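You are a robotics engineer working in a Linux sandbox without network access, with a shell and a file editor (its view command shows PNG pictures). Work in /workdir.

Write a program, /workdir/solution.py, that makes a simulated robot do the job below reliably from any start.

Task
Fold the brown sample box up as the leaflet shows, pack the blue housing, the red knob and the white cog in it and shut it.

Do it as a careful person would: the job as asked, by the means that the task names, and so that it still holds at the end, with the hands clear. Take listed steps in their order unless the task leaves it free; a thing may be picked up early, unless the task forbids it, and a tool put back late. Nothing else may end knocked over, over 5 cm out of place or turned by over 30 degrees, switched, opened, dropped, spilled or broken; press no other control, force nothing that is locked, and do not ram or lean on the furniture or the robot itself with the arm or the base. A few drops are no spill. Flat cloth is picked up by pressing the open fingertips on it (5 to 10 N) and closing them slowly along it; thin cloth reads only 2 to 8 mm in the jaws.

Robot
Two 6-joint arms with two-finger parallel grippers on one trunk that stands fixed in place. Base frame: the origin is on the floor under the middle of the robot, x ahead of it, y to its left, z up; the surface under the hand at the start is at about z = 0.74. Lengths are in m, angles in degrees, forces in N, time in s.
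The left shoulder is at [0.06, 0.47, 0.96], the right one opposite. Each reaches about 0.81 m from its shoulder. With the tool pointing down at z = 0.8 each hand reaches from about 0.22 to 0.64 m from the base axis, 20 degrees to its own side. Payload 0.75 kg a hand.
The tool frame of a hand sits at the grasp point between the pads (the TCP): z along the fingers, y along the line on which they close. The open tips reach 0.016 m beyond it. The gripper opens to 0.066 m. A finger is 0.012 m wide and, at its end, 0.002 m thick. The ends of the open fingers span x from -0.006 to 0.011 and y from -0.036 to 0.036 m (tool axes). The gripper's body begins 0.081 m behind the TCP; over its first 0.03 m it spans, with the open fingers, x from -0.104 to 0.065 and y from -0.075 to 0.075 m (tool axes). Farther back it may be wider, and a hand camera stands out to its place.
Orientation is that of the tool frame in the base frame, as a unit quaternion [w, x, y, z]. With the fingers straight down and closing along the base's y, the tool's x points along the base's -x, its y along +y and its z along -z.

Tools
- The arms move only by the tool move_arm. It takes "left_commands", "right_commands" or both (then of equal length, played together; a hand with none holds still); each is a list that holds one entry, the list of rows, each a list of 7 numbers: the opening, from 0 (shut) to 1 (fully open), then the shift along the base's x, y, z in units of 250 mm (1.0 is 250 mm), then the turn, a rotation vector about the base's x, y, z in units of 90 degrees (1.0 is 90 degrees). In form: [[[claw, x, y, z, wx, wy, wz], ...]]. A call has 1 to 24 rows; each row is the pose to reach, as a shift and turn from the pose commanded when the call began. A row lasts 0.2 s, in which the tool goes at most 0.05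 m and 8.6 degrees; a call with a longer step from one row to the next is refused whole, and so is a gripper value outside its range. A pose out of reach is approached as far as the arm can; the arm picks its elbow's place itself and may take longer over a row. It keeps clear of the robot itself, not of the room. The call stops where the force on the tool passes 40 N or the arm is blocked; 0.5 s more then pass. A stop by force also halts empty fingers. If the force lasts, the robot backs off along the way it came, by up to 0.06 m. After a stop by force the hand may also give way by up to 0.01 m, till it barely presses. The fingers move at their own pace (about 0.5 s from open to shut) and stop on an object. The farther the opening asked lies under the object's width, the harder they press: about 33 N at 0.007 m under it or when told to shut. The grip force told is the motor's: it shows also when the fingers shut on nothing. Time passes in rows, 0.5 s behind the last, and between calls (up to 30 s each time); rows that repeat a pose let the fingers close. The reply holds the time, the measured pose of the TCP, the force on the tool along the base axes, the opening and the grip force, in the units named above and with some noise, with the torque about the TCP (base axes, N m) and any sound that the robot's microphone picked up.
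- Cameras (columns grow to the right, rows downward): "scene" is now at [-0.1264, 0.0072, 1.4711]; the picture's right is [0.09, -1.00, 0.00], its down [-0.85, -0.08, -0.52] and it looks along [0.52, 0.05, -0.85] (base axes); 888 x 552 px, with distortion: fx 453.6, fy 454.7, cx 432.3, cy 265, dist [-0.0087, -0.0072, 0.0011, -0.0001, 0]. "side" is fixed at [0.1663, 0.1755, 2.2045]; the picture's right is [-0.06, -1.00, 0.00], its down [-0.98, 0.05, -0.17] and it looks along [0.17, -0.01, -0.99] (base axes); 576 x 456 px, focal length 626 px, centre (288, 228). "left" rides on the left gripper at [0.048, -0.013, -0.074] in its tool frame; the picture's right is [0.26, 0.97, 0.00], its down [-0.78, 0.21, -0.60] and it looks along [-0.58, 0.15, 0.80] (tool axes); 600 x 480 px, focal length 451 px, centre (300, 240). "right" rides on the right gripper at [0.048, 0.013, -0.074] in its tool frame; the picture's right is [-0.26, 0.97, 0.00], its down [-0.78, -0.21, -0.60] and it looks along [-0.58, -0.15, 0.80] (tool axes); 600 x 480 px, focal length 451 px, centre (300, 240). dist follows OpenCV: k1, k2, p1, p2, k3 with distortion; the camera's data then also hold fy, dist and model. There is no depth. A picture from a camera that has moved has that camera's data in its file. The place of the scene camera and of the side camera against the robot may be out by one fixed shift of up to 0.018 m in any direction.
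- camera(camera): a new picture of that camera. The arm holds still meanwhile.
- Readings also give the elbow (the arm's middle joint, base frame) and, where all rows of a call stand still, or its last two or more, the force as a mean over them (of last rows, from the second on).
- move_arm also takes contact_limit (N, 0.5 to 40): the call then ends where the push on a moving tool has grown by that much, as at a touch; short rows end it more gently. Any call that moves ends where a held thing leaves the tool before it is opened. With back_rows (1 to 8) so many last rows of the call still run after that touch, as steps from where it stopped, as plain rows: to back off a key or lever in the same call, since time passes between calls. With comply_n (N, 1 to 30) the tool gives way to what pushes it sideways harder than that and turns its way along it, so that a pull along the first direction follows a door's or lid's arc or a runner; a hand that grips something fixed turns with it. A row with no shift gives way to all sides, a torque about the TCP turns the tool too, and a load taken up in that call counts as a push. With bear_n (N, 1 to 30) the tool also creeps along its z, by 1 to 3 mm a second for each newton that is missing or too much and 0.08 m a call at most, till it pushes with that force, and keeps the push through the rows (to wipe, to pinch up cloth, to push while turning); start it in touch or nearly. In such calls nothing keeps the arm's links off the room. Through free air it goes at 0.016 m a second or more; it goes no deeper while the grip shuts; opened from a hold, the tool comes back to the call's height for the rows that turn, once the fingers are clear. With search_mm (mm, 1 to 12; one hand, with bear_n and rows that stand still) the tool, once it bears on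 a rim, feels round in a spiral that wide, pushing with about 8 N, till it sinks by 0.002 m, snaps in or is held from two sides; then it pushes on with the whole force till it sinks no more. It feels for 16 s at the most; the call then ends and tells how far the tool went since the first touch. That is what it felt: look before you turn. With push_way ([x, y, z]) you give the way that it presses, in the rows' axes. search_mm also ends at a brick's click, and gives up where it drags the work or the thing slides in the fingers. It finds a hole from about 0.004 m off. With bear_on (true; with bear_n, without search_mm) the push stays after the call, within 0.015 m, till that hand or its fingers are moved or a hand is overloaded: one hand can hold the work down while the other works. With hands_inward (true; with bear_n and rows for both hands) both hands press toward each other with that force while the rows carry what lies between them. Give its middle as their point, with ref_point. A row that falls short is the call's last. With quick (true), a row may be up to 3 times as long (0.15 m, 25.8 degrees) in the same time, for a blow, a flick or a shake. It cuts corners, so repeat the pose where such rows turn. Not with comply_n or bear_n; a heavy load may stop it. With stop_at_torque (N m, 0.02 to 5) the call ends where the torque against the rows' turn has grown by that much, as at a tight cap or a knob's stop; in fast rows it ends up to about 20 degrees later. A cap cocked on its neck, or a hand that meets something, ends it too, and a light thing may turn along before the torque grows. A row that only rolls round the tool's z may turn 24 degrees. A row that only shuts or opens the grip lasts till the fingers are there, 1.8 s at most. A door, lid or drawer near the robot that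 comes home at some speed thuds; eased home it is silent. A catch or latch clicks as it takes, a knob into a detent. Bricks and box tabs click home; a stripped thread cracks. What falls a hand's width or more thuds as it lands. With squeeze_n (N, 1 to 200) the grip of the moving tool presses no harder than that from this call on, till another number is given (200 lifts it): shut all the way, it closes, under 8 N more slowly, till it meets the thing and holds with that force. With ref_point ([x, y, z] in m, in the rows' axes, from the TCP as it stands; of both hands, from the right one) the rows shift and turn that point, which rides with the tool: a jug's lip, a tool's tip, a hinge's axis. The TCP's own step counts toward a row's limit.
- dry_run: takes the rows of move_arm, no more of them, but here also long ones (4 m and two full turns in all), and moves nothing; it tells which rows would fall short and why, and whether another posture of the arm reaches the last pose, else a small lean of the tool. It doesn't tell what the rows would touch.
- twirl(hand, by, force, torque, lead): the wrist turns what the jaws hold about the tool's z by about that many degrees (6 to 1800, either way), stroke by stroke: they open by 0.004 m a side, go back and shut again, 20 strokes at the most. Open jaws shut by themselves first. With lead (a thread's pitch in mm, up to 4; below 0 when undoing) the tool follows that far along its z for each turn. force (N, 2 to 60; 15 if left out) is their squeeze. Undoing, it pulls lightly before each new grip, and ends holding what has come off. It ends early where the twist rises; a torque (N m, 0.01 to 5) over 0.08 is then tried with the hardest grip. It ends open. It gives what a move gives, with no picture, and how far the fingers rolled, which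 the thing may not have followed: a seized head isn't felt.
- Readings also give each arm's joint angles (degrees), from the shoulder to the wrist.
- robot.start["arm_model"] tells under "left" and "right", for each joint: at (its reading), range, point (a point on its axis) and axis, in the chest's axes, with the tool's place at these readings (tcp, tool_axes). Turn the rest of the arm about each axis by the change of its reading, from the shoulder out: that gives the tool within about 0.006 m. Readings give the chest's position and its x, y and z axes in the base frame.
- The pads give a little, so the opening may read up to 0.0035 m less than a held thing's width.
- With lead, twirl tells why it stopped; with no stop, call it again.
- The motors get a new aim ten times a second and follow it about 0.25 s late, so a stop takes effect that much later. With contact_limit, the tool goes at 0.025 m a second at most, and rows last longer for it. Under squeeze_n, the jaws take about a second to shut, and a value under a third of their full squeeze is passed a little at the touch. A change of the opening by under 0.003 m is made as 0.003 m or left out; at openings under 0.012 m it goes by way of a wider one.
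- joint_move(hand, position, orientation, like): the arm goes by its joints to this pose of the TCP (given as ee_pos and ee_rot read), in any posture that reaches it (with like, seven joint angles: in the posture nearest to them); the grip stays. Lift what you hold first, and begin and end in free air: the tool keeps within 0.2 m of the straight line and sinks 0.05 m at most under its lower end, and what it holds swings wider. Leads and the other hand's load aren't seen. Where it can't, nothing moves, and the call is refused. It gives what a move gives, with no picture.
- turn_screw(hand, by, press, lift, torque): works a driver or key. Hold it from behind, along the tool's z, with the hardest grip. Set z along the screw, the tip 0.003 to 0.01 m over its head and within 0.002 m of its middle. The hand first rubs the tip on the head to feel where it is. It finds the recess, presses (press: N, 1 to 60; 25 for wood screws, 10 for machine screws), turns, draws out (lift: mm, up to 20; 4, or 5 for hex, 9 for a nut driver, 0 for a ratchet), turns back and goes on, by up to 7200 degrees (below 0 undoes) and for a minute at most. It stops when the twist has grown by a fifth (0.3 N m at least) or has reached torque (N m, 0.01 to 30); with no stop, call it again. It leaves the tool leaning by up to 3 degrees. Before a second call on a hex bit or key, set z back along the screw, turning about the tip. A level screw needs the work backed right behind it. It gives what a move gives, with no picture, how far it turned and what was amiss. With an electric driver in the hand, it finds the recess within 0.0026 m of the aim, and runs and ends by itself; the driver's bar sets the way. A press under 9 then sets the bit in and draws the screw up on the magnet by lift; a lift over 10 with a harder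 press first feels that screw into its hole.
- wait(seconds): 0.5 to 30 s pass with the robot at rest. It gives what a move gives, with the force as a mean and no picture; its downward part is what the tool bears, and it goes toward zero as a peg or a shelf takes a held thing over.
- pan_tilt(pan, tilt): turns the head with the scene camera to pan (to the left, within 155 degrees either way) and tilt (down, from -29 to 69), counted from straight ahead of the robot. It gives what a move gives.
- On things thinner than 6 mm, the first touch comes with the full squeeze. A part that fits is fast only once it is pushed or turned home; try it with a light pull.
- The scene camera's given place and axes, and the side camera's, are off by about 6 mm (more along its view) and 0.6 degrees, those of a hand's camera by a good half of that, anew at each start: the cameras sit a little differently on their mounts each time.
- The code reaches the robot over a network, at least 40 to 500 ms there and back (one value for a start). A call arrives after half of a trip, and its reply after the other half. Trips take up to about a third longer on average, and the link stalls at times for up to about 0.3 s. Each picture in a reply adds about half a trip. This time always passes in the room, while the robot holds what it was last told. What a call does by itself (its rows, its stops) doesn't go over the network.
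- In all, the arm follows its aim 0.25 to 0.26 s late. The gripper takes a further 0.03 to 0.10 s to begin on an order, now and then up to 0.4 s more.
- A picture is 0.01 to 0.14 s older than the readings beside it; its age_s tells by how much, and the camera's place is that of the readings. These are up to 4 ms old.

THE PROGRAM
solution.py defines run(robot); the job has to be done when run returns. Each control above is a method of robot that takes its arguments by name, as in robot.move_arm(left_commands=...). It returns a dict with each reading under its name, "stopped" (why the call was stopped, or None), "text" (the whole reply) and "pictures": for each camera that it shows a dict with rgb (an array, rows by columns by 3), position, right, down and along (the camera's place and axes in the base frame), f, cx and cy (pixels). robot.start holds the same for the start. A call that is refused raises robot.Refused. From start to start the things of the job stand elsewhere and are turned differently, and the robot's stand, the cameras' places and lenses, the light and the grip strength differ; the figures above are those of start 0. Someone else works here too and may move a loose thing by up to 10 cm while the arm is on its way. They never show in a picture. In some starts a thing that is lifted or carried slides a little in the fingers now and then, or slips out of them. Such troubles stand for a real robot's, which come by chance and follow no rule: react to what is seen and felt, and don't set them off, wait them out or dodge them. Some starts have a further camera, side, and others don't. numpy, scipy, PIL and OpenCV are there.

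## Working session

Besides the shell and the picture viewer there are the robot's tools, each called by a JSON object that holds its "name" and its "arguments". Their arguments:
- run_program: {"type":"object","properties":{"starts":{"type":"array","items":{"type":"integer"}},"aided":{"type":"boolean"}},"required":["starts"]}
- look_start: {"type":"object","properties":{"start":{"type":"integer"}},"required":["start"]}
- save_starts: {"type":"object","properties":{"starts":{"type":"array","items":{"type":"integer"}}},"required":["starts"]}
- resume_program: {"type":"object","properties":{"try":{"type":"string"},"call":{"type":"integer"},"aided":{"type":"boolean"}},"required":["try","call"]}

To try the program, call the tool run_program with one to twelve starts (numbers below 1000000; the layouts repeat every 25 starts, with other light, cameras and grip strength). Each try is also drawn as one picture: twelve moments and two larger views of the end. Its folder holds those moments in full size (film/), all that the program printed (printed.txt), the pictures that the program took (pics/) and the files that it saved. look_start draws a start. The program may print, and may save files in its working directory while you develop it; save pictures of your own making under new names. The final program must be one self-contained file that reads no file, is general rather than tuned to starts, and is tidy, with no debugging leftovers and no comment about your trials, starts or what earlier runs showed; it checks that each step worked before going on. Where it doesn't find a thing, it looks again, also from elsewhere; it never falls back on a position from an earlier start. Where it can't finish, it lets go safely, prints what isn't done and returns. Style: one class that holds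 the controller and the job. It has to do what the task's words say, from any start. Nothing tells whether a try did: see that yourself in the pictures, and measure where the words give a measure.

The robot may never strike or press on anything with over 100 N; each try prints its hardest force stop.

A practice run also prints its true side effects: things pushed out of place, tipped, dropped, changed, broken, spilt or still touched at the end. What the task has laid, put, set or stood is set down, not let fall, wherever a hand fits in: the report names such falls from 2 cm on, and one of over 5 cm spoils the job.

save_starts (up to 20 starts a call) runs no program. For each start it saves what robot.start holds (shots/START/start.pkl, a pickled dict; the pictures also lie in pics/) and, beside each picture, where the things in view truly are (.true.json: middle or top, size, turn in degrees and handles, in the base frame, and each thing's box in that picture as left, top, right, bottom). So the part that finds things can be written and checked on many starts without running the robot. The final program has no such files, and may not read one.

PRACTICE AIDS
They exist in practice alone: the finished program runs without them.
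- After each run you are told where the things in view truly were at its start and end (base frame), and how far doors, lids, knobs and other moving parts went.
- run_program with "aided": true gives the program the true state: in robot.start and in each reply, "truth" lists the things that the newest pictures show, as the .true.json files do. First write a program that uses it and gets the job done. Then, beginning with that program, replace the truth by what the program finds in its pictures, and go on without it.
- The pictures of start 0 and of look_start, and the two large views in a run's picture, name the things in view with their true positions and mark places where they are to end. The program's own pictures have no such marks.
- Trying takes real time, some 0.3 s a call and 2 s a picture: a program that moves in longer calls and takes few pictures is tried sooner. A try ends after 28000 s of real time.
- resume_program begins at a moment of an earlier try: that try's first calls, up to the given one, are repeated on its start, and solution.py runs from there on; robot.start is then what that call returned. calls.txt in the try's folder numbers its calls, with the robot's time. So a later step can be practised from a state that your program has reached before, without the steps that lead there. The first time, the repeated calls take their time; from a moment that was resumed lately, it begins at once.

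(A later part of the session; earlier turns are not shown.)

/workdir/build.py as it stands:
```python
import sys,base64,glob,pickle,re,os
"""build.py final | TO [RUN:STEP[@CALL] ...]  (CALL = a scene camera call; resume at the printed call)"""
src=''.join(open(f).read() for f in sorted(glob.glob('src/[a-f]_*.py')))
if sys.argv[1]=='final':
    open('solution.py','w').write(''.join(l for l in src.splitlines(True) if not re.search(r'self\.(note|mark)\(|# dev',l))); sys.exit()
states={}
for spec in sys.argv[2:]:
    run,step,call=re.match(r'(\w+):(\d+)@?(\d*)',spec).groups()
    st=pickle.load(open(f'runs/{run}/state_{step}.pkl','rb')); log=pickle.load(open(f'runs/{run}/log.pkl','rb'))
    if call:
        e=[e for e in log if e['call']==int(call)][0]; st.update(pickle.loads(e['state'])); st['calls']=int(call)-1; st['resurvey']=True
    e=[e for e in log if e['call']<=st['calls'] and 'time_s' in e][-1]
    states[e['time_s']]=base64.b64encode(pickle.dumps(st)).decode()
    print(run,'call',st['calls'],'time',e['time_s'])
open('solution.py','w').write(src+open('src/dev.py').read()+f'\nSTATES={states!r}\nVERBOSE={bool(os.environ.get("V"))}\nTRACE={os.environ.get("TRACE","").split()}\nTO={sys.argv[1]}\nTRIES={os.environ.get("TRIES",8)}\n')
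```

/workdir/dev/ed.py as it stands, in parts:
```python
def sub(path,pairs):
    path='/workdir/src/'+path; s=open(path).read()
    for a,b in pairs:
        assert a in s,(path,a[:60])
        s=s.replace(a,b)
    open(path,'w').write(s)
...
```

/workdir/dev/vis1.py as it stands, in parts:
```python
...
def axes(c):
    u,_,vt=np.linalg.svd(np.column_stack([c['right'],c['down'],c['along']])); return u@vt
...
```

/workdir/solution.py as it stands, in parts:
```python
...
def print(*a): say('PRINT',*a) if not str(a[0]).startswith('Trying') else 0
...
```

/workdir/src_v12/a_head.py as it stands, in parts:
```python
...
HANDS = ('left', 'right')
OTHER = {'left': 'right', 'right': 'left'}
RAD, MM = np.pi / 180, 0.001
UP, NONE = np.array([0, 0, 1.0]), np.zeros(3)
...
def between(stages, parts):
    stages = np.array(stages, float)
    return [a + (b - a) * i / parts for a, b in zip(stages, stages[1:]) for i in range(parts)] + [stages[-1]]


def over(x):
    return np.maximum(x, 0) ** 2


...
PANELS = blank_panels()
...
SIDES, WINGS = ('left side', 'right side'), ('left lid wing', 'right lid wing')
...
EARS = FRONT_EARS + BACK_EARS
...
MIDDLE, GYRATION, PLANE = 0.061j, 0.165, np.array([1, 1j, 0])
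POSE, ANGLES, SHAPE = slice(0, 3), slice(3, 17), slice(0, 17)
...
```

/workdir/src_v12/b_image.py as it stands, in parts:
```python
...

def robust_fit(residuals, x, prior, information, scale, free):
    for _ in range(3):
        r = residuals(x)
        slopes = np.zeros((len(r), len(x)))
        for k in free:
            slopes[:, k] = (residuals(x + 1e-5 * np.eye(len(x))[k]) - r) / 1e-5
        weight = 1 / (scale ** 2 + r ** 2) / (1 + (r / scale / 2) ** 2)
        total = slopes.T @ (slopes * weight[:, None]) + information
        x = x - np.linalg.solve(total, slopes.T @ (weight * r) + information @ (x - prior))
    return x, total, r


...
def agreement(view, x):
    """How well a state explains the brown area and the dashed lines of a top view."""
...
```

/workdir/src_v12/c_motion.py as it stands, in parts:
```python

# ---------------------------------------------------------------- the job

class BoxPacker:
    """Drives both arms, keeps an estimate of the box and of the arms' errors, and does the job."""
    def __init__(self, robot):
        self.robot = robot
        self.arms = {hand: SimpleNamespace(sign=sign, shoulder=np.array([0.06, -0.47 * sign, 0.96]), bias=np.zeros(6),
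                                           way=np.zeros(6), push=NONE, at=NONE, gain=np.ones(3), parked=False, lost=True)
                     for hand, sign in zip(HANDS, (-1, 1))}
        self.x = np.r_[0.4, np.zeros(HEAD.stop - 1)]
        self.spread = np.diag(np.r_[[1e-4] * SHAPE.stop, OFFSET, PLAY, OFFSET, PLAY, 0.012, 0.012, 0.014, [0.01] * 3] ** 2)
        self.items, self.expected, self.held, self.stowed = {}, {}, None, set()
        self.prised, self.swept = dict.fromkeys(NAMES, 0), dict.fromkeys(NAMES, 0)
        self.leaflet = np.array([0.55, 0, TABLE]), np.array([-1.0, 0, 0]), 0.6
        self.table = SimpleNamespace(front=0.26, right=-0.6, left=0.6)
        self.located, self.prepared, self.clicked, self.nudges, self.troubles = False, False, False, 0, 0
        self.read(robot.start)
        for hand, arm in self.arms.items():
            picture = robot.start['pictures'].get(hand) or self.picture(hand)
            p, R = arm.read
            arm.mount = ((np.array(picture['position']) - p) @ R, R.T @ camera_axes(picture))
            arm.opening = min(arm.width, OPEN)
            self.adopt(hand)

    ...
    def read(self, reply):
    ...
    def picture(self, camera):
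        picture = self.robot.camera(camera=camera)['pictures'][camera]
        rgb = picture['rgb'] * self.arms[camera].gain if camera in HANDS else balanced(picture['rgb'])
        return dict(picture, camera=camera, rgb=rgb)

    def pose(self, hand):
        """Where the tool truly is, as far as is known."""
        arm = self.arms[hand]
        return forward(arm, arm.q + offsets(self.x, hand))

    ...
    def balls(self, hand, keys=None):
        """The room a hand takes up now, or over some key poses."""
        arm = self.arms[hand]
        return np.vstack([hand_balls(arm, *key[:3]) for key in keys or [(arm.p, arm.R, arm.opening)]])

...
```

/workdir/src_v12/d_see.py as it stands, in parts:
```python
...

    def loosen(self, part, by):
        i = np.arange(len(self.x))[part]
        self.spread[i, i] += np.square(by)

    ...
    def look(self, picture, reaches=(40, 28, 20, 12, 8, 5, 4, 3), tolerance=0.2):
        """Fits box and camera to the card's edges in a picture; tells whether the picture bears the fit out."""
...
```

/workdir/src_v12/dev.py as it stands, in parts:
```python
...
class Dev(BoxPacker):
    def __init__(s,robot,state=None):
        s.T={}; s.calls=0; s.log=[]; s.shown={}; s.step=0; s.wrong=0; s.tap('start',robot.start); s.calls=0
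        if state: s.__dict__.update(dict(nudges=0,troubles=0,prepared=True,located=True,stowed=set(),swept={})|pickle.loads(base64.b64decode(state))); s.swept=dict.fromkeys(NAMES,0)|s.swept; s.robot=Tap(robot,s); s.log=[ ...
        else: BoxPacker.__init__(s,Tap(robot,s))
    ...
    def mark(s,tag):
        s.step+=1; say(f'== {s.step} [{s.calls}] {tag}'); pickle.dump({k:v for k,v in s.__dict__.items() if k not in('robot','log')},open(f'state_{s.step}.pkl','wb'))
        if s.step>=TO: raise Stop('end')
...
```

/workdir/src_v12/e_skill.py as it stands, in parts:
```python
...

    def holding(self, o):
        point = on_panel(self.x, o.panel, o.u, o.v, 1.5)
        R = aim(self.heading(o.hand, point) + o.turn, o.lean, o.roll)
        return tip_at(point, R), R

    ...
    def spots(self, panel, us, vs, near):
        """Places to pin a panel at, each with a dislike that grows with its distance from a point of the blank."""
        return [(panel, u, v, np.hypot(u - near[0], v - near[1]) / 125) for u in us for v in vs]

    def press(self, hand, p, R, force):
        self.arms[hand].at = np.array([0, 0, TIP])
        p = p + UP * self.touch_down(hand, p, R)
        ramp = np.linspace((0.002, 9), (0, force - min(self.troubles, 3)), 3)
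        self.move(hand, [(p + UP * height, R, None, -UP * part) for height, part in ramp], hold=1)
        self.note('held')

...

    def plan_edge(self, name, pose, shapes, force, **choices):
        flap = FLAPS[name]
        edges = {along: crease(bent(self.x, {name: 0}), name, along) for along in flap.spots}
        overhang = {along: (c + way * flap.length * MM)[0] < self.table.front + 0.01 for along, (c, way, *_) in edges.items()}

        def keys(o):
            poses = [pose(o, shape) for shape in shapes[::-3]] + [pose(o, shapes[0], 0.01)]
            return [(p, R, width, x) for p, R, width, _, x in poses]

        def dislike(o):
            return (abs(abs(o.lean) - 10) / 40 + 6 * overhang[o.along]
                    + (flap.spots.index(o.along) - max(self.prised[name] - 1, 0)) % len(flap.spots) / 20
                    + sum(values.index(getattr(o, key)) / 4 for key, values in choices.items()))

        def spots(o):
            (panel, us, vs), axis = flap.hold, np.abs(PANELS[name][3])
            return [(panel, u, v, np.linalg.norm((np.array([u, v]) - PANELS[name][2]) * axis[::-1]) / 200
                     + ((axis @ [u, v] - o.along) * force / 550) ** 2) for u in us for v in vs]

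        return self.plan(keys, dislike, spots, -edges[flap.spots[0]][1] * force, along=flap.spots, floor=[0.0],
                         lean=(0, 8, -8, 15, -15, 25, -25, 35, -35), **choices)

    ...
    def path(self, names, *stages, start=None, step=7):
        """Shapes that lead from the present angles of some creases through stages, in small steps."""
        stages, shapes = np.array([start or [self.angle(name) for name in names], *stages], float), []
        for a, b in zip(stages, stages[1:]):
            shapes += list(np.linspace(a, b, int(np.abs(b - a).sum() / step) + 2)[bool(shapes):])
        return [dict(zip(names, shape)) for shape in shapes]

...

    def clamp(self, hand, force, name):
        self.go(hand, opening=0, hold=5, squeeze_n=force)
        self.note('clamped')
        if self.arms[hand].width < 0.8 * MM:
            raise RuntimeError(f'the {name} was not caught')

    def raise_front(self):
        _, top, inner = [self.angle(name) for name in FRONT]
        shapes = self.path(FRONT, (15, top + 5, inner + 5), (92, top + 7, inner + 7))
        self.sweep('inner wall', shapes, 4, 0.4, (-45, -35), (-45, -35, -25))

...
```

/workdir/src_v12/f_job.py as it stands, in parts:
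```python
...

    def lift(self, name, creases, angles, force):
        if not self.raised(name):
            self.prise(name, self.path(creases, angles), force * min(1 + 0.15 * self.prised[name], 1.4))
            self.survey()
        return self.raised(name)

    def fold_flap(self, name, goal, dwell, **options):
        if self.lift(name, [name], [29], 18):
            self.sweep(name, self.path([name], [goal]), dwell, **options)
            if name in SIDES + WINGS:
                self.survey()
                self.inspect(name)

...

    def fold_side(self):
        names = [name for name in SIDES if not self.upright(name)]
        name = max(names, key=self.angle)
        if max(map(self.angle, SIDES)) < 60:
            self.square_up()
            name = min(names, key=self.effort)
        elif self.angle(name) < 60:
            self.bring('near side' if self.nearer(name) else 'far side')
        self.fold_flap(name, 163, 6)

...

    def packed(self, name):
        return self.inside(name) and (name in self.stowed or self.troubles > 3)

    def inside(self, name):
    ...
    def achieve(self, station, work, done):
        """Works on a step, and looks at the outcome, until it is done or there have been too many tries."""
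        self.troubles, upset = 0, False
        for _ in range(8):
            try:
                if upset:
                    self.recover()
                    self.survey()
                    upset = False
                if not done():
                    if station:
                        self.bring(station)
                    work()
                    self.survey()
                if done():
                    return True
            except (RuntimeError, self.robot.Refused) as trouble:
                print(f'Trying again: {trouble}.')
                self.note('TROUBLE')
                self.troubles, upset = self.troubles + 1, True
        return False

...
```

```bash
cd /workdir && cat src/a_head.py; sed -n 268,368p src/e_skill.py
```

```text
"""Folds the sample box, packs the housing, the knob and the cog, and shuts the lid."""
import re
from functools import partial
from itertools import product
from types import SimpleNamespace

import cv2
import numpy as np
from scipy.ndimage import map_coordinates
from scipy.spatial.transform import Rotation
from scipy.stats import theilslopes

HANDS = ('left', 'right')
OTHER = {'left': 'right', 'right': 'left'}
RAD, MM = np.pi / 180, 0.001
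UP, NONE = np.array([0, 0, 1.0]), np.zeros(3)
TABLE = 0.74
CARD = 0.003
CARD_COLOUR = np.array([1.21, 1, 0.75])
OPEN = 0.066
TIP = 0.016
DECK = (0.17, 0.83)
STATIONS = {'flat': (0.38, -0.04, 0.11), 'near side': (0.41, -0.04, 0.165), 'far side': (0.355, -0.04, 0.11),
            'front': (0.369, 0, 0.11), 'wings': (0.402, -0.14, 0.148), 'lid': (0.38, -0.03, 0.11)}


def discs(*levels):
    """Points round a turned part, from (diameter, height over its middle) in mm."""
    angles = np.arange(16) * np.pi / 8
    return np.array([(d / 2 * np.cos(a), d / 2 * np.sin(a), z) for d, z in levels for a in angles]) * MM


ITEMS = {'housing': SimpleNamespace(width=0.044, radius=0.04, grip=0.004, place=(0, 32),
                                    shape=np.array(list(product((-33, 33), (-22, 22), (-10, 10)))) * MM),
         'knob': SimpleNamespace(width=0.032, radius=0.021, grip=0.009, place=(42, -27),
                                 shape=discs((40, -10), (40, -6), (30, 10))),
         'cog': SimpleNamespace(width=0.041, radius=0.021, grip=0.002, place=(-42, -27),
                                shape=discs((41, -10), (41, 0), (16, 10)))}


# ---------------------------------------------------------------- geometry

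def unit(v):
    return np.asarray(v, float) / np.linalg.norm(v)


def wrap(a):
    return (a + np.pi) % (2 * np.pi) - np.pi


def rot(v):
    return cv2.Rodrigues(np.asarray(v, float))[0]


def rotvec(R):
    return Rotation.from_matrix(R).as_rotvec()


def rot_z(a):
    c, s = np.cos(a), np.sin(a)
    return np.array([[c, -s, 0], [s, c, 0], [0, 0, 1]])


def rot_y(a):
    c, s = np.cos(a), np.sin(a)
    return np.array([[c, 0, s], [0, 1, 0], [-s, 0, c]])


def frame(z, y):
    """Tool axes with the fingers along z, closing as nearly along y as can be."""
    z = unit(z)
    y = unit(y - z * (y @ z))
    return np.column_stack([np.cross(y, z), y, z])


def aim(heading, lean, roll=0):
    """Tool axes that point down, leaning towards a heading (all in degrees)."""
    return rot_z(heading * RAD) @ rot_y(np.pi - lean * RAD) @ rot_z(roll * RAD)


def across(out, axis, side, lean, tilt):
    """Tool axes with the jaws across a crease, leaning along it and tilted about it."""
    return rot(axis * tilt * RAD) @ frame(axis * np.tan(lean * RAD) - UP, out * side)


def tip_at(point, R, y=0.0):
    """The TCP that puts the lowest corner of the fingertip at tool y on a point."""
    x = np.interp(R[2, 0], [-0.05, 0.05], [0.0063, -0.0042])
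    return point - R @ np.array([x, y, TIP])


def between(stages, parts):
    stages = np.array(stages, float)
    return [a + (b - a) * i / parts for a, b in zip(stages, stages[1:]) for i in range(parts)] + [stages[-1]]


def over(x):
    return np.maximum(x, 0) ** 2


# ---------------------------------------------------------------- the arms

UPPER, FORE, HAND, BEND = 0.30594, 0.3, 0.2, np.arctan2(0.06, 0.3)
STIFFNESS = np.array([80, 265, 250, 72, 140, 10.4])
MOST_GIVE = 0.068
STICTION = np.array([0.07, 0.32, 0.22, 0.17, 0.22, 0.18]) * RAD
DRAG = np.array([0, 0.78, 0.81, 0, 0, 0]) * RAD
OFFSET = np.array([0.6, 0.85, 0.85, 1.8, 1.7, 2.9]) * RAD
PLAY = np.array([0.22, 0.18, 0.18, 0.7, 0.38, 1.1]) * RAD
SAG = np.array([0, 1.64, 1.78, 8.3, 4.7, 0]) * RAD
BODY = np.array([(x, y, -92, 14) for x in (-13, 13) for y in range(-63, 64, 21)]
                + [(54, 13, -80, 13), (45, 5, -100, 21), (-85, 0, -120, 32), (-45, 0, -115, 20)]
                + [(0, 0, -130, 30), (0, 0, -165, 30), (0, 0, -200, 36)]) * MM
FINGER = np.array([(1, 2, 9, 6), (2, 5, -5, 8), (3, 9, -25, 12), (6, 12, -48, 15), (14, 13, -68, 20)]) * MM


def forward(arm, q, jacobian=False):
    H = rot_z(q[0])
    F = H @ rot_y(q[1] + q[2])
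    G = F @ rot_z(q[3])
    R = G @ rot_y(q[4]) @ rot_z(q[5])
    elbow = arm.shoulder + UPPER * H @ rot_y(q[1] + BEND)[:, 2]
    wrist = elbow + FORE * F[:, 2]
    p = wrist + HAND * R[:, 2]
    if not jacobian:
        return p, R
    axes = np.array([UP, H[:, 1], H[:, 1], F[:, 2], G[:, 1], R[:, 2]])
    points = np.array([arm.shoulder, arm.shoulder, elbow, wrist, wrist, wrist])
    return np.vstack([np.cross(axes, p - points).T, axes.T])


def inverse(arm, p, R):
    w = p - HAND * R[:, 2] - arm.shoulder
    span = min(np.linalg.norm(w), UPPER + FORE - 1e-4)
    b = np.arccos((span ** 2 - UPPER ** 2 - FORE ** 2) / (2 * UPPER * FORE))
    q0 = np.arctan2(w[1], w[0])
    q1 = np.arctan2(np.hypot(*w[:2]), w[2]) - np.arctan2(FORE * np.sin(b), UPPER + FORE * np.cos(b)) - BEND
    M = (rot_z(q0) @ rot_y(q1 + b + BEND)).T @ R
    return np.array([q0, q1, b + BEND, np.arctan2(M[1, 2], M[0, 2]), np.arccos(np.clip(M[2, 2], -1, 1)),
                     np.arctan2(M[2, 1], -M[2, 0])])


def yielding(arm, q, push):
    """How far the joints give under a push at the hand's point of contact."""
    jacobian, R = forward(arm, q, True), forward(arm, q)[1]
    give = jacobian.T @ np.r_[push, np.cross(R @ arm.at, push)] / STIFFNESS
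    return give / max(np.linalg.norm(jacobian[:3] @ give) / MOST_GIVE, 1)


def strain(arm, p, R):
    """How awkward a pose is for an arm: under 1 is comfortable, over 3 is out of the question."""
    q = inverse(arm, p, R) / RAD
    span = np.linalg.norm(p - HAND * R[:, 2] - arm.shoulder)
    excess = [(span - 0.53) / 0.035, (0.24 - span) / 0.04, (q[1] - 52) / 9, (abs(q[3]) - 110) / 30,
              (32 - q[4]) / 10, (q[4] - 108) / 9, (abs(q[5]) - 135) / 20, (abs(q[5]) - 158) / 4]
    return over(np.array(excess)).sum() + abs(q[5]) / 900


def hand_balls(arm, p, R, width):
    """Balls (x, y, z, radius) that cover a hand and its forearm; the first four are its fingertips."""
    fingers = np.stack([FINGER + [0, width / 2, 0, 0]] * 2, 1) * [[1, 1, 1, 1], [1, -1, 1, 1]]
    balls = np.vstack([fingers.reshape(-1, 4), BODY * [1, arm.sign, 1, 1]])
    balls[:, :3] = balls[:, :3] @ R.T + p
    q = inverse(arm, p, R)
    back = -(rot_z(q[0]) @ rot_y(q[1] + q[2]))[:, 2]
    wrist = p - HAND * R[:, 2]
    return np.vstack([balls, [[*(wrist + back * d), r] for d, r in ((.05, .04), (.1, .04), (.16, .03), (.22, .03))]])


def ball_gap(a, b):
    if not len(b):
        return np.full(len(a), 1.0)
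    return (np.linalg.norm(a[:, None, :3] - b[None, :, :3], axis=2) - a[:, None, 3] - b[None, :, 3]).min(1)


# ---------------------------------------------------------------- the blank

def rectangle(u0, u1, v0, v1):
    return [(u0, v0), (u1, v0), (u1, v1), (u0, v1)]


def blank_panels():
    """name: (parent, outline, a point of the crease, its axis), flat, in mm; v runs towards the lid."""
    panels = {
        'base': (None, rectangle(-91.5, 91.5, -81.6, 81.6), None, None),
        'front wall': ('base', rectangle(-91.5, 91.5, -134.8, -81.6), (0, -81.6), (-1, 0)),
        'wall top': ('front wall', rectangle(-89, 89, -141.6, -134.8), (0, -134.8), (-1, 0)),
        'inner wall': ('wall top', [(85.5, -191), (88.5, -141.6), (-88.5, -141.6), (-85.5, -191)], (0, -141.6), (-1, 0)),
        'back wall': ('base', rectangle(-90, 90, 81.6, 134.5), (0, 81.6), (1, 0)),
        'lid': ('back wall', rectangle(-87, 87, 134.5, 287.5), (0, 134.5), (1, 0)),
        'lid flap': ('lid', [(82, 287.5), (70, 331), (-70, 331), (-82, 287.5)], (0, 287.5), (1, 0))}
    ear = [(93, 78.2), (143, 78.2), (143, 118), (133, 137), (93, 137)]
    wing = [(87, 139), (98, 143), (110, 153), (122, 170), (132, 189), (132, 262), (87, 279)]
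    for name, s in (('left ', -1), ('right ', 1)):
        def mirrored(outline, t=1):
            return [(u * s, v * t) for u, v in outline][::s * t]
        panels[name + 'side'] = ('base', mirrored(rectangle(91.5, 144.5, -78.2, 78.2)), (91.5 * s, 0), (0, -s))
        panels[name + 'front ear'] = (name + 'side', mirrored(ear, -1), (0, -78.2), (-1, 0))
        panels[name + 'back ear'] = (name + 'side', mirrored(ear), (0, 78.2), (1, 0))
        panels[name + 'lid wing'] = ('lid', mirrored(wing), (87 * s, 0), (0, -s))
    return panels


def edge_lines(outline):
    """Outward normals and offsets of a convex outline, padded to seven."""
    d = np.roll(outline, -1, 0) - outline
    normals = np.c_[d[:, 1], -d[:, 0]] / np.linalg.norm(d, axis=1)[:, None]
    return np.resize(np.c_[normals, (outline * normals).sum(1)], (7, 3))


PANELS = blank_panels()
NAMES = list(PANELS)
INDEX = {name: i for i, name in enumerate(NAMES)}
OUTLINES = [np.array(PANELS[name][1]) * MM for name in NAMES]
LINES = np.array([edge_lines(outline) for outline in OUTLINES])
FRONT = ('front wall', 'wall top', 'inner wall')
SIDES, WINGS = ('left side', 'right side'), ('left lid wing', 'right lid wing')
FRONT_EARS, BACK_EARS = ('left front ear', 'right front ear'), ('left back ear', 'right back ear')
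EARS = FRONT_EARS + BACK_EARS
LOCKED = dict(zip(FRONT + SIDES + FRONT_EARS, (90, 82, 98, 89.5, 89.5, 90, 90)))
UPRIGHT = {name: angle for names, angle in ((SIDES, 84), (FRONT_EARS, 74), (BACK_EARS, 81), (WINGS, 89)) for name in names}
SIDE = SimpleNamespace(length=53, spots=(0, -20, 20, -40, 40, -60, 60), hold=('base', range(-50, 51, 20), range(-60, 61, 20)))
WING = SimpleNamespace(length=45, spots=(230, 245, 215, 200), hold=('lid', range(-40, 41, 16), range(150, 271, 20)))
FLAPS = {'left side': SIDE, 'right side': SIDE, 'left lid wing': WING, 'right lid wing': WING,
         'inner wall': SimpleNamespace(length=49.4, spots=(0, 15, -15), hold=('base', (-15, 0, 15), (-20, 10, 35, 55))),
         'lid flap': SimpleNamespace(length=43.5, spots=(0, 25, -25, 45, -45),
                                     hold=('lid', (-38, -20, 0, 20, 38), (150, 170, 190, 210)))}
MIDDLE, GYRATION, PLANE = 0.061j, 0.165, np.array([1, 1j, 0])
POSE, ANGLES, SHAPE = slice(0, 3), slice(3, 17), slice(0, 17)
JOINTS = {'left': slice(17, 29), 'right': slice(29, 41)}
HEAD = slice(41, 47)


def offsets(x, hand):
    """How far an arm's joints are from their readings: a steady part, and the play as it lies now."""
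    return x[JOINTS[hand]].reshape(2, 6).sum(0)


def slot(name):
    """Where the state holds the angle of a panel's crease."""
    return 2 + INDEX[name]


def bent(x, angles):
    """A copy of the state with some creases at other angles (degrees)."""
    x = x.copy()
    for name, angle in angles.items():
        x[slot(name)] = angle * RAD
    return x


def set_angle(peak):
    """The angle to which a crease springs back from a fold (degrees)."""
    return max(0.65 * (min(peak, 150) - 12), 0)


def panel_frames(x):
    """For each panel the turn and the shift that take its flat coordinates to the base frame."""
    turns, shifts = [rot_z(x[2])], [np.array([x[0], x[1], TABLE + CARD / 2])]
    for name in NAMES[1:]:
        parent, _, point, axis = PANELS[name]
        R, t = turns[INDEX[parent]], shifts[INDEX[parent]]
        fold, c = rot(np.array([*axis, 0]) * x[slot(name)]), np.array([*point, 0]) * MM
        turns.append(R @ fold)
        shifts.append(t + R @ (c - fold @ c))
    return np.array(turns), np.array(shifts)


def on_panel(x, name, u, v, z=0.0):
    """Where a point of a panel (flat coordinates, mm) is."""
    turns, shifts = panel_frames(x)
    return turns[INDEX[name]] @ np.array([u, v, z]) * MM + shifts[INDEX[name]]


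def crease(x, name, along):
    """A point of a panel's crease, the way from there to its edge, its outer normal and the crease's axis."""
    _, _, point, axis = PANELS[name]
    turns, shifts = panel_frames(x)
    R, axis = turns[INDEX[name]], np.array([*axis, 0.0])
    c = (np.array([*point, 0]) + np.abs(axis) * along) * MM
    return R @ c + shifts[INDEX[name]], R @ np.cross(UP, axis), -R[:, 2], R @ axis


def placed(pose, point):
    """Where points of the flat blank lie on the table; both are complex numbers."""
    return pose[..., 0] + 1j * pose[..., 1] + point * np.exp(1j * pose[..., 2])


def pushed(pose, point, way, length):
    """The pose of the flat blank after a finger has shifted a point of it so far by pushing one way."""
    lever = point - MIDDLE
    spin = (np.conj(lever) * way).imag / GYRATION ** 2
    time = length / np.abs(way + 1j * spin * lever)
    centre = placed(pose, MIDDLE * (1 - np.exp(1j * spin * time)) + way * time * np.exp(0.5j * spin * time))
    return np.stack([centre.real, centre.imag, pose[..., 2] + spin * time], -1)


def flat_depth(xy):
    """How far points (panels x points x 2) lie outside each panel's outline."""
    return (np.einsum('pnk,pek->pne', xy, LINES[:, :, :2]) - LINES[:, None, :, 2]).max(2)


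def card_gap(frames, balls):
    local = np.einsum('pnj,pjk->pnk', balls[None, :, :3] - frames[1][:, None], frames[0])
    distance = np.hypot(np.maximum(flat_depth(local[..., :2]), 0), local[..., 2])
    return distance.min(0) - CARD / 2 - balls[:, 3]
            self.note('pinch')
            if self.clicked and stage[1] == 180:
                self.expected = {}
                self.assume(LOCKED, 0.01)
                break
        self.go(hand, opening=0.03, hold=3)
        self.withdraw(hand)

    def leaflet_gap(self, pose):
        """How far the box would be from the leaflet's foot in some poses."""
        foot, facing, half = self.leaflet
        rim = on_edges(panel_frames(np.r_[NONE, self.x[ANGLES]]))[::4] @ PLANE
        rim = (placed(pose[..., None, :], rim) - foot @ PLANE) / (facing @ PLANE)
        return np.where(np.abs(rim.imag) < half, rim.real, 1).min(-1)

    def on_way(self, goal, share):
        """The box's pose part way to a goal, kept off the leaflet."""
        pose = self.x[POSE] + np.r_[goal[:2] - self.x[:2], wrap(goal[2] - self.x[2])] * share
        return pose + self.leaflet[1] * max(0.012 - self.leaflet_gap(pose), 0) * min(share * 5, 1)

    def plan_nudge(self, goal):
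        """The push on the flat blank's edge that brings it nearest to a goal."""
        outside = np.insert(on_edges(panel_frames(self.x), EDGE_POINTS + EDGE_NORMALS * 0.02), 3, 0.016, axis=1)
        free = np.flatnonzero(card_gap(panel_frames(self.x), outside) > 0)[::9]
        points, ways, lengths = map(np.array, zip(*[
            (EDGE_POINTS[i] @ PLANE, -EDGE_NORMALS[i] @ PLANE * np.exp(1j * slant * RAD), length)
            for i in free for slant in (0, 15, -15) for length in (0.04, 0.085)]))

        after = pushed(self.x[POSE], points, ways, lengths)
        finger = np.minimum(placed(self.x[POSE], points - ways * 0.015).real, placed(after, points).real)
        off = np.c_[after[:, :2] - goal[:2], wrap(after[:, 2] - goal[2])] / [0.04, 0.04, 0.4]
        misses = (np.linalg.norm(off, axis=1) + 50 * (finger < self.table.front + 0.015)
                  + over((min(0.02, self.leaflet_gap(self.x[POSE])) - self.leaflet_gap(after)) / 0.006))

        def keys(o):
            o.point, o.way, o.length = points[o.push], ways[o.push], lengths[o.push]
            return [(*self.nudging(o, share), 0, self.x) for share in (-0.015 / o.length, 1)]

        return self.choose(keys, lambda o: misses[o.push] + o.lean / 100, touching=0.1, hand=HANDS,
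                           push=range(len(points)), lean=(0, 15, 30), roll=(90, -90))

    def nudging(self, o, share):
        """The pose of the shut fingers part way through a push."""
        spot = placed(pushed(self.x[POSE], o.point, o.way, o.length * share), o.point - o.way * 0.003)
        point = np.array([spot.real, spot.imag, TABLE])
        R = aim(self.heading(o.hand, point), o.lean, o.roll)
        return point - R[:, 2] * TIP, R

    def nudge(self, o):
        """Slides the flat blank with the fingertips at its edge, just off the table, on which they would stick."""
        hand, shares = o.hand, np.linspace(-0.015 / o.length, 1, 8)
        self.park(OTHER[hand])
        self.approach(hand, *self.nudging(o, shares[0]), 0)
        height = lift = self.touch_down(hand, *self.nudging(o, shares[0])) + 1.2 * MM
        for share in shares:
            p, R = self.nudging(o, share)
            self.go(hand, p + UP * lift, R, push=NONE, step=0.008, hold=1)
            lift += 0.7 * (p[2] + height - self.pose(hand)[0][2])
            self.note(f'nudge {(self.pose(hand)[0][2] - p[2] - height) * 1e3:.1f}')
        self.x[POSE] = pushed(self.x[POSE], o.point, o.way, o.length)
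        self.let_go(hand)

    def slide_box(self, walls, goal):
        """Takes the box by an upright wall and slides it as far towards a pose as one grip allows."""
        def pose(o, share):
            x = bent(self.x, {o.wall: self.angle(o.wall) + o.flex})
            x[POSE] = self.on_way(goal, share)
            c, way, _, axis = crease(x, o.wall, o.along)
            R = across(np.cross(UP, axis), axis, o.side, o.lean, x[slot(o.wall)] / RAD - 90)
            return tip_at(c + way * 0.026, R), R, 0.03, x

        def keys(o):
            return [pose(o, o.share * t) for t in (0, 0.5, 1)]

        o = self.choose(keys, lambda o: abs(o.along) / 150 + abs(o.lean) / 60 + 4 * (1 - o.share) + o.flex / 10,
                        hand=HANDS, wall=walls, along=(0, 40, -40), side=(1, -1), lean=(0, 15, -15, 30, -30, 40, -40),
                        share=(1, 0.7, 0.4), flex=(0, 8) if len(walls) == 1 else (0,))
        hand = o.hand
        self.park(OTHER[hand])
        self.approach(hand, *pose(o, 0)[:2], 0.04, 0.05)
        self.go(hand, *pose(o, 0)[:2], step=0.02, hold=1)
        self.settle(hand)
        self.clamp(hand, 15, o.wall)
        self.move(hand, [pose(o, share)[:2] for share in np.linspace(0, o.share, 9)[1:]], step=0.012, turn=3, hold=1)
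        self.x[POSE] = self.on_way(goal, o.share)
        self.go(hand, opening=0.04, hold=2)
        self.rise(hand, 0.06)

    def grip_front(self, hand, work):
        """Clamps the front wall from the side, clear of the lid's way and of the other hand."""
        def pose(o, back=0.0):
            c, _, normal, axis = crease(self.x, 'front wall', o.along)
            R = across(normal, axis, o.side, o.lean, 0)
            return tip_at(c - normal * 0.0034 + UP * o.height, R) - R[:, 2] * back, R

        def keys(o):
            return ([(*pose(o), 0.01, key[3]) for key in work]
                    + [(*pose(o, back), 0.022, work[-1][3]) for back in (0, 0.03, 0.07)])

        o = self.choose(keys, lambda o: abs(o.along) / 300 + abs(o.lean) / 100 + o.height * 20, self.balls(OTHER[hand], work),
                        hand=[hand], along=(-55, -45, -30, 30, 45, 55), side=(1, -1), height=(0.024, 0.032),
```

```bash
cd /workdir && python3 - <<'E'
exec(open('/workdir/dev/ed.py').read())
sub('a_head.py',[
('''"""Folds the sample box, packs the housing, the knob and the cog, and shuts the lid."""''',
'''"""Folds the sample box, packs the housing, the knob and the cog, and shuts the lid.

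The box is modelled as flat panels joined by creases. One state vector, x, holds its pose, the creases' angles and
the errors of arms and cameras, and is fitted to the card's edges in the pictures. Each step is planned from that
state, done with one hand holding the box and the other working, and checked in a new picture.
"""'''),
('''TABLE = 0.74
CARD = 0.003
CARD_COLOUR = np.array([1.21, 1, 0.75])
OPEN = 0.066
TIP = 0.016
DECK = (0.17, 0.83)
STATIONS =''','''TABLE = 0.74                              # height of the table top
CARD = 0.003                              # thickness of the card
CARD_COLOUR = np.array([1.21, 1, 0.75])   # its red, green and blue in white light
OPEN = 0.066                              # widest opening of the jaws
TIP = 0.016                               # from the TCP to the fingertips
DECK = (0.17, 0.83)                       # x and z of the front edge of the robot's own deck

# Where both arms reach the box for each kind of work: x, y and the least distance from the table's edge.
STATIONS ='''),
('''ITEMS = {'housing\'''','''# Sizes, the fingertips' height over the floor in a grip, and the place on the box's bottom (mm).
ITEMS = {'housing\''''),
('''STIFFNESS = np.array([80, 265, 250, 72, 140, 10.4])
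MOST_GIVE = 0.068
STICTION = np.array([0.07, 0.32, 0.22, 0.17, 0.22, 0.18]) * RAD
DRAG = np.array([0, 0.78, 0.81, 0, 0, 0]) * RAD
OFFSET = np.array([0.6, 0.85, 0.85, 1.8, 1.7, 2.9]) * RAD
PLAY = np.array([0.22, 0.18, 0.18, 0.7, 0.38, 1.1]) * RAD
SAG = np.array([0, 1.64, 1.78, 8.3, 4.7, 0]) * RAD
''','''STIFFNESS = np.array([80, 265, 250, 72, 140, 10.4])               # of each joint, N m per radian
MOST_GIVE = 0.068                                                 # how far a command may lie beyond a contact
STICTION = np.array([0.07, 0.32, 0.22, 0.17, 0.22, 0.18]) * RAD   # by how much the joints stop short
DRAG = np.array([0, 0.78, 0.81, 0, 0, 0]) * RAD                   # and how much more per metre of the weight's lever
SAG = np.array([0, 1.64, 1.78, 8.3, 4.7, 0]) * RAD                # how far they droop per metre of that lever
OFFSET = np.array([0.6, 0.85, 0.85, 1.8, 1.7, 2.9]) * RAD         # usual steady error of their readings
PLAY = np.array([0.22, 0.18, 0.18, 0.7, 0.38, 1.1]) * RAD         # and its usual change from move to move
'''),
('''SIDE = SimpleNamespace(length=53,''','''
# Flaps that are lifted by an edge: their length, places along the edge, and where the box is pinned meanwhile (mm).
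SIDE = SimpleNamespace(length=53,'''),
('''MIDDLE, GYRATION, PLANE = 0.061j, 0.165, np.array([1, 1j, 0])
POSE,''','''MIDDLE, GYRATION = 0.061j, 0.165   # the flat blank's centre of friction, and the radius at which that acts
PLANE = np.array([1, 1j, 0])       # takes a point to the table's plane, as a complex number

# The parts of the state: the box's x, y and heading, its creases, the joints' errors and the head camera's.
POSE,'''),
('''def forward(arm, q, jacobian=False):
''','''def forward(arm, q, jacobian=False):
    """The TCP and the tool axes at some joint angles, or the Jacobian there."""
'''),
('''def inverse(arm, p, R):
''','''def inverse(arm, p, R):
    """The joint angles, elbow up, for a TCP and tool axes."""
'''),
('''def card_gap(frames, balls):
''','''def card_gap(frames, balls):
    """How far each ball is from the nearest card."""
'''),
])
sub('c_motion.py',[
('''# ---------------------------------------------------------------- the job

class''','''# ---------------------------------------------------------------- the controller

class'''),
('''        self.leaflet = np.array([0.55''','''        # Until the table has been mapped, only a narrow strip of it counts as free.
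        self.leaflet = np.array([0.55'''),
('''        self.robot = robot
''','''        self.robot, self.mishaps = robot, (RuntimeError, ValueError, cv2.error, robot.Refused)
''')])
s=open('src/f_job.py').read().replace('except (RuntimeError, self.robot.Refused) as','except self.mishaps as'); open('src/f_job.py','w').write(s)
sub('dev.py',[("dict(nudges=0,","dict(mishaps=(RuntimeError,robot.Refused),nudges=0,"),("not in('robot','log')","not in('robot','log','mishaps')")])
sub('b_image.py',[('''def robust_fit(residuals, x, prior, information, scale, free):
''','''def robust_fit(residuals, x, prior, information, scale, free):
    """Gauss-Newton steps on the free parts of a state, with a prior and with little weight on outliers."""
''')])
E
python3 build.py final && awk 'length>120{print FILENAME": "FNR": "length": "$0}' src/[a-f]_*.py; python3 -m pyflakes solution.py; wc solution.py; ls v | head -50
```

```text
src/a_head.py: 198: 121:         'inner wall': ('wall top', [(85.5, -191), (88.5, -141.6), (-88.5, -141.6), (-85.5, -191)], (0, -141.6), (-1, 0)),
src/a_head.py: 231: 123: UPRIGHT = {name: angle for names, angle in ((SIDES, 84), (FRONT_EARS, 74), (BACK_EARS, 81), (WINGS, 89)) for name in names}
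src/a_head.py: 234: 126: SIDE = SimpleNamespace(length=53, spots=(0, -20, 20, -40, 40, -60, 60), hold=('base', range(-50, 51, 20), range(-60, 61, 20)))
src/b_image.py: 139: 121:     """The share of the box's surroundings in a picture that is card where the state has none, or the other way round."""
src/b_image.py: 142: 123:     return (expected & (card < -0.9)).sum() / (expected.sum() + 200) + (~expected & (card > 0.9)).sum() / (len(card) + 200)
src/b_image.py: 173: 122:         hull = np.array([(x, s * (width / 2 / MM + y), z) for z, x0, x1, y1 in slices for x in (x0, x1) for y in (0, y1)])
src/b_image.py: 280: 123:     a, b = max(zip(hull, np.roll(hull, -1, 0)), key=lambda side: min(abs(side[0][1] - side[1][1]), 0.2) - sum(side)[0] / 9)
src/c_motion.py: 11: 121:                                            way=np.zeros(6), push=NONE, at=NONE, gain=np.ones(3), parked=False, lost=True)
src/c_motion.py: 14: 123:         self.spread = np.diag(np.r_[[1e-4] * SHAPE.stop, OFFSET, PLAY, OFFSET, PLAY, 0.012, 0.012, 0.014, [0.01] * 3] ** 2)
src/c_motion.py: 68: 122:         load = np.array([0, 2 * upper + fore, fore, 0, 0, 0]) + 0.06 * forward(arm, q, True)[3:].T @ np.cross(UP, R[:, 2])
src/c_motion.py: 144: 121:         """Lowers a hand, at last with a light push, till it rests on something; tells how much higher than p that is."""
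src/c_motion.py: 165: 123:         """The free room round each ball: to the table, the deck, the leaflet, what stands aside, items and other balls."""
src/d_see.py: 63: 122:             x, total, _ = robust_fit(residuals, x, self.x, information, max(2 if camera in HANDS else 1, reach / 4), free)
src/d_see.py: 83: 127:             found = agreement(view, self.x) > 4000 and self.look(picture, reaches, 0.08 if picture['camera'] in HANDS else 0.2)
src/e_skill.py: 89: 126:         overhang = {along: (c + way * flap.length * MM)[0] < self.table.front + 0.01 for along, (c, way, *_) in edges.items()}
src/e_skill.py: 133: 123:         self.move(hand, [(*pose(o, shapes[0], 0.01)[:3], inward * 5 - UP * 4), pose(o, shapes[0])[:3]], step=0.003, hold=2)
src/e_skill.py: 153: 121:             self.expected.update({ear: (-45, -36, -8) for ear in EARS if PANELS[ear][0] == name and self.angle(ear) < 5})
src/e_skill.py: 158: 123:         for shape in self.path([name], [shapes[-1][name]], start=[done[-1][name]], step=4)[1:] * (len(done) < len(shapes)):
src/e_skill.py: 235: 126:         stages = between([(wall - 8, top - 5, lever - 2, -58), (62, max(top, 40), lever, -58), (68, max(top, 70), lever, -52),
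src/e_skill.py: 236: 121:                           (70, max(top, 92), lever, -38), (80, 100, lever, -26), (90, 110, lever, -10), (90, 135, 41, 5),
src/e_skill.py: 238: 126:         pinches = (90, 164, 46, 6), (90, 172, 44, 2), (90, 180, 42, -3), (90, 180, 44, 3), (90, 180, 45, 8), (90, 180, 46, 13)
src/e_skill.py: 263: 131:         self.move(hand, [(*pose(o, stage)[:3], -UP * np.interp(stage[1], [100, 130, 150, 157], [0, 3, 4, 7])) for stage in stages],
src/e_skill.py: 367: 126:         o = self.choose(keys, lambda o: abs(o.along) / 300 + abs(o.lean) / 100 + o.height * 20, self.balls(OTHER[hand], work),
src/e_skill.py: 475: 125:         """Takes the lid over, one finger on it and one on its flap, and tucks that in while the other hand backs the box."""
src/e_skill.py: 570: 122:         o = self.choose(lambda o: [(*pose(o), OPEN, self.x), (*pose(o, spots[o.spot]), ITEMS[name].width + 0.01, self.x)],
src/e_skill.py: 571: 121:                         lambda o: o.spot / 10 + abs(o.turn) / 200 + abs(o.spin) / 200 + abs(o.lean) / 40, touching=0.004,
src/f_job.py: 5: 122:         """A pose for the box square to the robot: near x, y, but a margin behind the table's edge and off the leaflet."""
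src/f_job.py: 31: 127:             effort = np.linalg.norm(spots - item.centre, axis=1) + 1.5 * np.abs(spots[:, 0] - 0.4) + over((0.045 - spare) * 40)
src/f_job.py: 41: 131:         plans = self.plan_edge(name, lambda o, shape, back=0.0: self.at_edge(o, name, shape, 0, back), self.path([name], [153]), 7)
src/f_job.py: 141: 124:         steps += [(f'fold the {name}', 'front', partial(self.fold_ear, name), partial(self.upright, name)) for name in EARS]
src/f_job.py: 150: 122:         steps += [(f'pack the {name}', 'lid', partial(self.pack, name), partial(self.packed, name)) for name in ITEMS] * 2
src/f_job.py: 210: 137:         print('Not done: ' + ', '.join(dict.fromkeys(step[0] for step in todo)) + '.' if todo else 'The box is folded, packed and shut.')
 1873 12553 98208 solution.py
a.png
col.pkl
m.png
m1.png
m2.png
python3.13: No module named pyflakes
```

```bash
cd /workdir && cp solution.py /tmp/before.py && python3 - <<'E'
exec(open('/workdir/dev/ed.py').read())
def brk(f,*marks):
    """break the line before each mark, aligned to the innermost open bracket"""
    s=open('src/'+f).read()
    for m in marks:
        pre,post=m.split('|'); assert s.count(pre+' '+post)==1,(m,s.count(pre+' '+post))
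        i=s.index(pre+' '+post)+len(pre); depth=0; k=i
        while True:
            k-=1
            if s[k] in ')]}': depth+=1
            if s[k] in '([{':
                if depth==0: break
                depth-=1
        col=k-s.rfind('\n',0,k)
        s=s[:i]+'\n'+' '*col+s[i+1:]
    open('src/'+f,'w').write(s)
brk('a_head.py',"(-85.5, -191)],|(0, -141.6)","(WINGS, 89))|for name in names","-60, 60),|hold=('base', range")
sub('b_image.py',[("The share of the box's surroundings in a picture that is card where the state has none, or the other way round.","The share of the box's surroundings that shows card where the state has none, or the other way round."),
("""    return (expected & (card < -0.9)).sum() / (expected.sum() + 200) + (~expected & (card > 0.9)).sum() / (len(card) + 200)""",
"""    return ((expected & (card < -0.9)).sum() / (expected.sum() + 200)
            + (~expected & (card > 0.9)).sum() / (len(card) + 200))""")])
brk('b_image.py',"/ MM + y), z)|for z, x0","a, b = max(zip(hull, np.roll(hull, -1, 0)),|key=")
sub('c_motion.py',[("""shoulder=np.array([0.06, -0.47 * sign, 0.96]), bias=np.zeros(6),
                                           way=np.zeros(6), push=NONE, at=NONE, gain=np.ones(3), parked=False, lost=True)""","""shoulder=np.array([0.06, -0.47 * sign, 0.96]), bias=np.zeros(6),
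                                           way=np.zeros(6), push=NONE, at=NONE, gain=np.ones(3),
                                           parked=False, lost=True)"""),
("Lowers a hand, at last with a light push, till it rests on something; tells how much higher than p that is.","Lowers a hand, at last with a light push, till it rests on something; tells how far over p that is."),
("The free room round each ball: to the table, the deck, the leaflet, what stands aside, items and other balls.","The free room round each ball: to table, deck, leaflet, what stands aside, the items and other balls.")])
brk('c_motion.py',"OFFSET, PLAY, OFFSET, PLAY,|0.012")
sub('c_motion.py',[("load = np.array([0, 2 * upper + fore, fore, 0, 0, 0]) + 0.06 * forward(arm, q, True)[3:].T @ np.cross(UP, R[:, 2])","load = (np.array([0, 2 * upper + fore, fore, 0, 0, 0])\n                + 0.06 * forward(arm, q, True)[3:].T @ np.cross(UP, R[:, 2]))")])
brk('d_see.py',"x, self.x, information,|max(2 if")
sub('d_see.py',[("found = agreement(view, self.x) > 4000 and self.look(picture, reaches, 0.08 if picture['camera'] in HANDS else 0.2)","found = (agreement(view, self.x) > 4000\n                     and self.look(picture, reaches, 0.08 if picture['camera'] in HANDS else 0.2))")])
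brk('e_skill.py',"self.table.front + 0.01|for along, (c","pose(o, shapes[0])[:3]],|step=0.003","(-45, -36, -8) for ear in EARS|if PANELS","[0, 3, 4, 7]))|for stage in stages]","o.height * 20,|self.balls(OTHER[hand], work)","[(*pose(o), OPEN, self.x),|(*pose(o, spots")
sub('e_skill.py',[("""        for shape in self.path([name], [shapes[-1][name]], start=[done[-1][name]], step=4)[1:] * (len(done) < len(shapes)):
""","""        last = self.path([name], [shapes[-1][name]], start=[done[-1][name]], step=4)[1:]
        for shape in last if len(done) < len(shapes) else []:
"""),
("""        stages = between([(wall - 8, top - 5, lever - 2, -58), (62, max(top, 40), lever, -58), (68, max(top, 70), lever, -52),
                          (70, max(top, 92), lever, -38), (80, 100, lever, -26), (90, 110, lever, -10), (90, 135, 41, 5),
                          (90, 150, 42, 10), (90, 157, 47, 8)], 2)
        pinches = (90, 164, 46, 6), (90, 172, 44, 2), (90, 180, 42, -3), (90, 180, 44, 3), (90, 180, 45, 8), (90, 180, 46, 13)
""","""        # A stage: the wall's angle, the bend over its top, the finger's lever on the inner wall, the hand's tilt.
        stages = between([(wall - 8, top - 5, lever - 2, -58), (62, max(top, 40), lever, -58),
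                          (68, max(top, 70), lever, -52), (70, max(top, 92), lever, -38), (80, 100, lever, -26),
                          (90, 110, lever, -10), (90, 135, 41, 5), (90, 150, 42, 10), (90, 157, 47, 8)], 2)
        pinches = ((90, 164, 46, 6), (90, 172, 44, 2), (90, 180, 42, -3), (90, 180, 44, 3), (90, 180, 45, 8),
                   (90, 180, 46, 13))
"""),
("""                         for stage in stages],
                  step=0.008, turn=5, hold=1)""","""                         for stage in stages], step=0.008, turn=5, hold=1)"""),
("""                        self.balls(OTHER[hand], work),
                        hand=[hand], along=(-55, -45, -30, 30, 45, 55), side=(1, -1), height=(0.024, 0.032),
                        lean=""","""                        self.balls(OTHER[hand], work), hand=[hand], along=(-55, -45, -30, 30, 45, 55), side=(1, -1),
                        height=(0.024, 0.032), lean="""),
("Takes the lid over, one finger on it and one on its flap, and tucks that in while the other hand backs the box.","With one finger on the lid and one on its flap, tucks that in while the other hand backs the box."),
("""abs(o.lean) / 40, touching=0.004,
                        hand=HANDS, spot=range(len(spots)), turn=""","""abs(o.lean) / 40,
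                        touching=0.004, hand=HANDS, spot=range(len(spots)),
                        turn="""),
('''    def holding(self, o):
''','''    def holding(self, o):
        """The pose in which shut fingers pin a spot of a panel."""
'''),
('''    def press(self, hand, p, R, force):
''','''    def press(self, hand, p, R, force):
        """Feels for what lies under a pose and bears on it."""
'''),
('''    def plan_edge(self, name, pose, shapes, force, **choices):
''','''    def plan_edge(self, name, pose, shapes, force, **choices):
        """The best way to push on a flap's edge, with the box pinned in line with the push."""
'''),
('''    def clamp(self, hand, force, name):
''','''    def clamp(self, hand, force, name):
        """Shuts the jaws on a panel's faces and checks that they have it."""
'''),
('''    def raise_front(self):
''','''    def raise_front(self):
        """Stands the front wall up by the edge of the inner wall."""
'''),
])
sub('f_job.py',[("A pose for the box square to the robot: near x, y, but a margin behind the table's edge and off the leaflet.","A square pose for the box: near x, y, but a margin behind the table's edge and off the leaflet."),
("effort = np.linalg.norm(spots - item.centre, axis=1) + 1.5 * np.abs(spots[:, 0] - 0.4) + over((0.045 - spare) * 40)","effort = (np.linalg.norm(spots - item.centre, axis=1) + 1.5 * np.abs(spots[:, 0] - 0.4)\n                      + over((0.045 - spare) * 40))"),
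("""        print('Not done: ' + ', '.join(dict.fromkeys(step[0] for step in todo)) + '.' if todo else 'The box is folded, packed and shut.')
""","""        undone = ', '.join(dict.fromkeys(step[0] for step in todo))
        print(f'Not done: {undone}.' if todo else 'The box is folded, packed and shut.')
"""),
('''    def lift(self, name, creases, angles, force):
''','''    def lift(self, name, creases, angles, force):
        """Prises a flap off the table if it lies flat, harder each time; tells whether it is up."""
'''),
('''    def fold_flap(self, name, goal, dwell, **options):
''','''    def fold_flap(self, name, goal, dwell, **options):
        """Bends a flap so far past upright that it stands when it has sprung back."""
'''),
('''    def fold_side(self):
''','''    def fold_side(self):
        """Folds a side up: first the one that is easier where the blank lies, then the other."""
'''),
('''    def packed(self, name):
''','''    def packed(self, name):
        """Whether an item is in the box: at its place, or wherever it lies if it cannot be taken again."""
'''),
])
brk('f_job.py',"name, shape, 0, back),|self.path([name], [153])","partial(self.upright, name))|for name in EARS]","partial(self.packed, name))|for name in ITEMS] * 2")
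sub('d_see.py',[('''    def loosen(self, part, by):
''','''    def loosen(self, part, by):
        """Adds doubt to a part of the state."""
''')])
E
python3 build.py final && awk 'length>120{print FILENAME": "FNR": "length": "$0}' solution.py; python3 - <<'E'
import ast,difflib,re,collections
def norm(f):
    t=ast.parse(open(f).read())
    for n in ast.walk(t):
        if isinstance(n,(ast.FunctionDef,ast.ClassDef,ast.Module)) and ast.get_docstring(n): n.body=n.body[1:]
    return ast.unparse(t).split('\n')
print('\n'.join(l for l in difflib.unified_diff(norm('/tmp/before.py'),norm('/workdir/solution.py'),n=0,lineterm='') if l[0] in '+-'))
s=open('/workdir/solution.py').read(); t=ast.parse(s)
c=collections.Counter(re.findall(r'\w+',ast.unparse(t)))
print('once:',[n.name for n in ast.walk(t) if isinstance(n,ast.FunctionDef) and c[n.name]<2],[n.id for n in ast.walk(t) if isinstance(n,ast.Name) and c[n.id]<2 and isinstance(n.ctx,ast.Store)],[n.attr for n in ast.walk(t) if isinstance(n,ast.Attribute) and c[n.attr]<2 and isinstance(n.ctx,ast.Store)])
for f in ast.walk(t):
    if isinstance(f,ast.FunctionDef):
        st={n.id for n in ast.walk(f) if isinstance(n,ast.Name) and isinstance(n.ctx,ast.Store)}|{a.arg for a in f.args.args}; ld={n.id for n in ast.walk(f) if isinstance(n,ast.Name) and isinstance(n.ctx,ast.Load)}
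        if st-ld-{'_','self'}: print(f.name,st-ld-{'_','self'})
print(re.findall(r'.*(?:note|truth|open\(|pickle|dev\b|misfit=).*',s))
E
```

```text
--- 
+++ 
-        for shape in self.path([name], [shapes[-1][name]], start=[done[-1][name]], step=4)[1:] * (len(done) < len(shapes)):
+        last = self.path([name], [shapes[-1][name]], start=[done[-1][name]], step=4)[1:]
+        for shape in last if len(done) < len(shapes) else []:
-        print('Not done: ' + ', '.join(dict.fromkeys((step[0] for step in todo))) + '.' if todo else 'The box is folded, packed and shut.')
+        undone = ', '.join(dict.fromkeys((step[0] for step in todo)))
+        print(f'Not done: {undone}.' if todo else 'The box is folded, packed and shut.')
once: ['__init__'] [] []
['                best, least = SimpleNamespace(centre=centre + shift, yaw=yaw, radius=kind.radius, misfit=misfit), misfit']
```

```bash
cd /workdir && python3 - <<'E'
exec(open('/workdir/dev/ed.py').read())
sub('b_image.py',[(", misfit=misfit), misfit","), misfit")])
E
python3 build.py final && python3 -c "import solution" && rm -rf src_v13 && cp -r src src_v13
```

```text
(no output)
```

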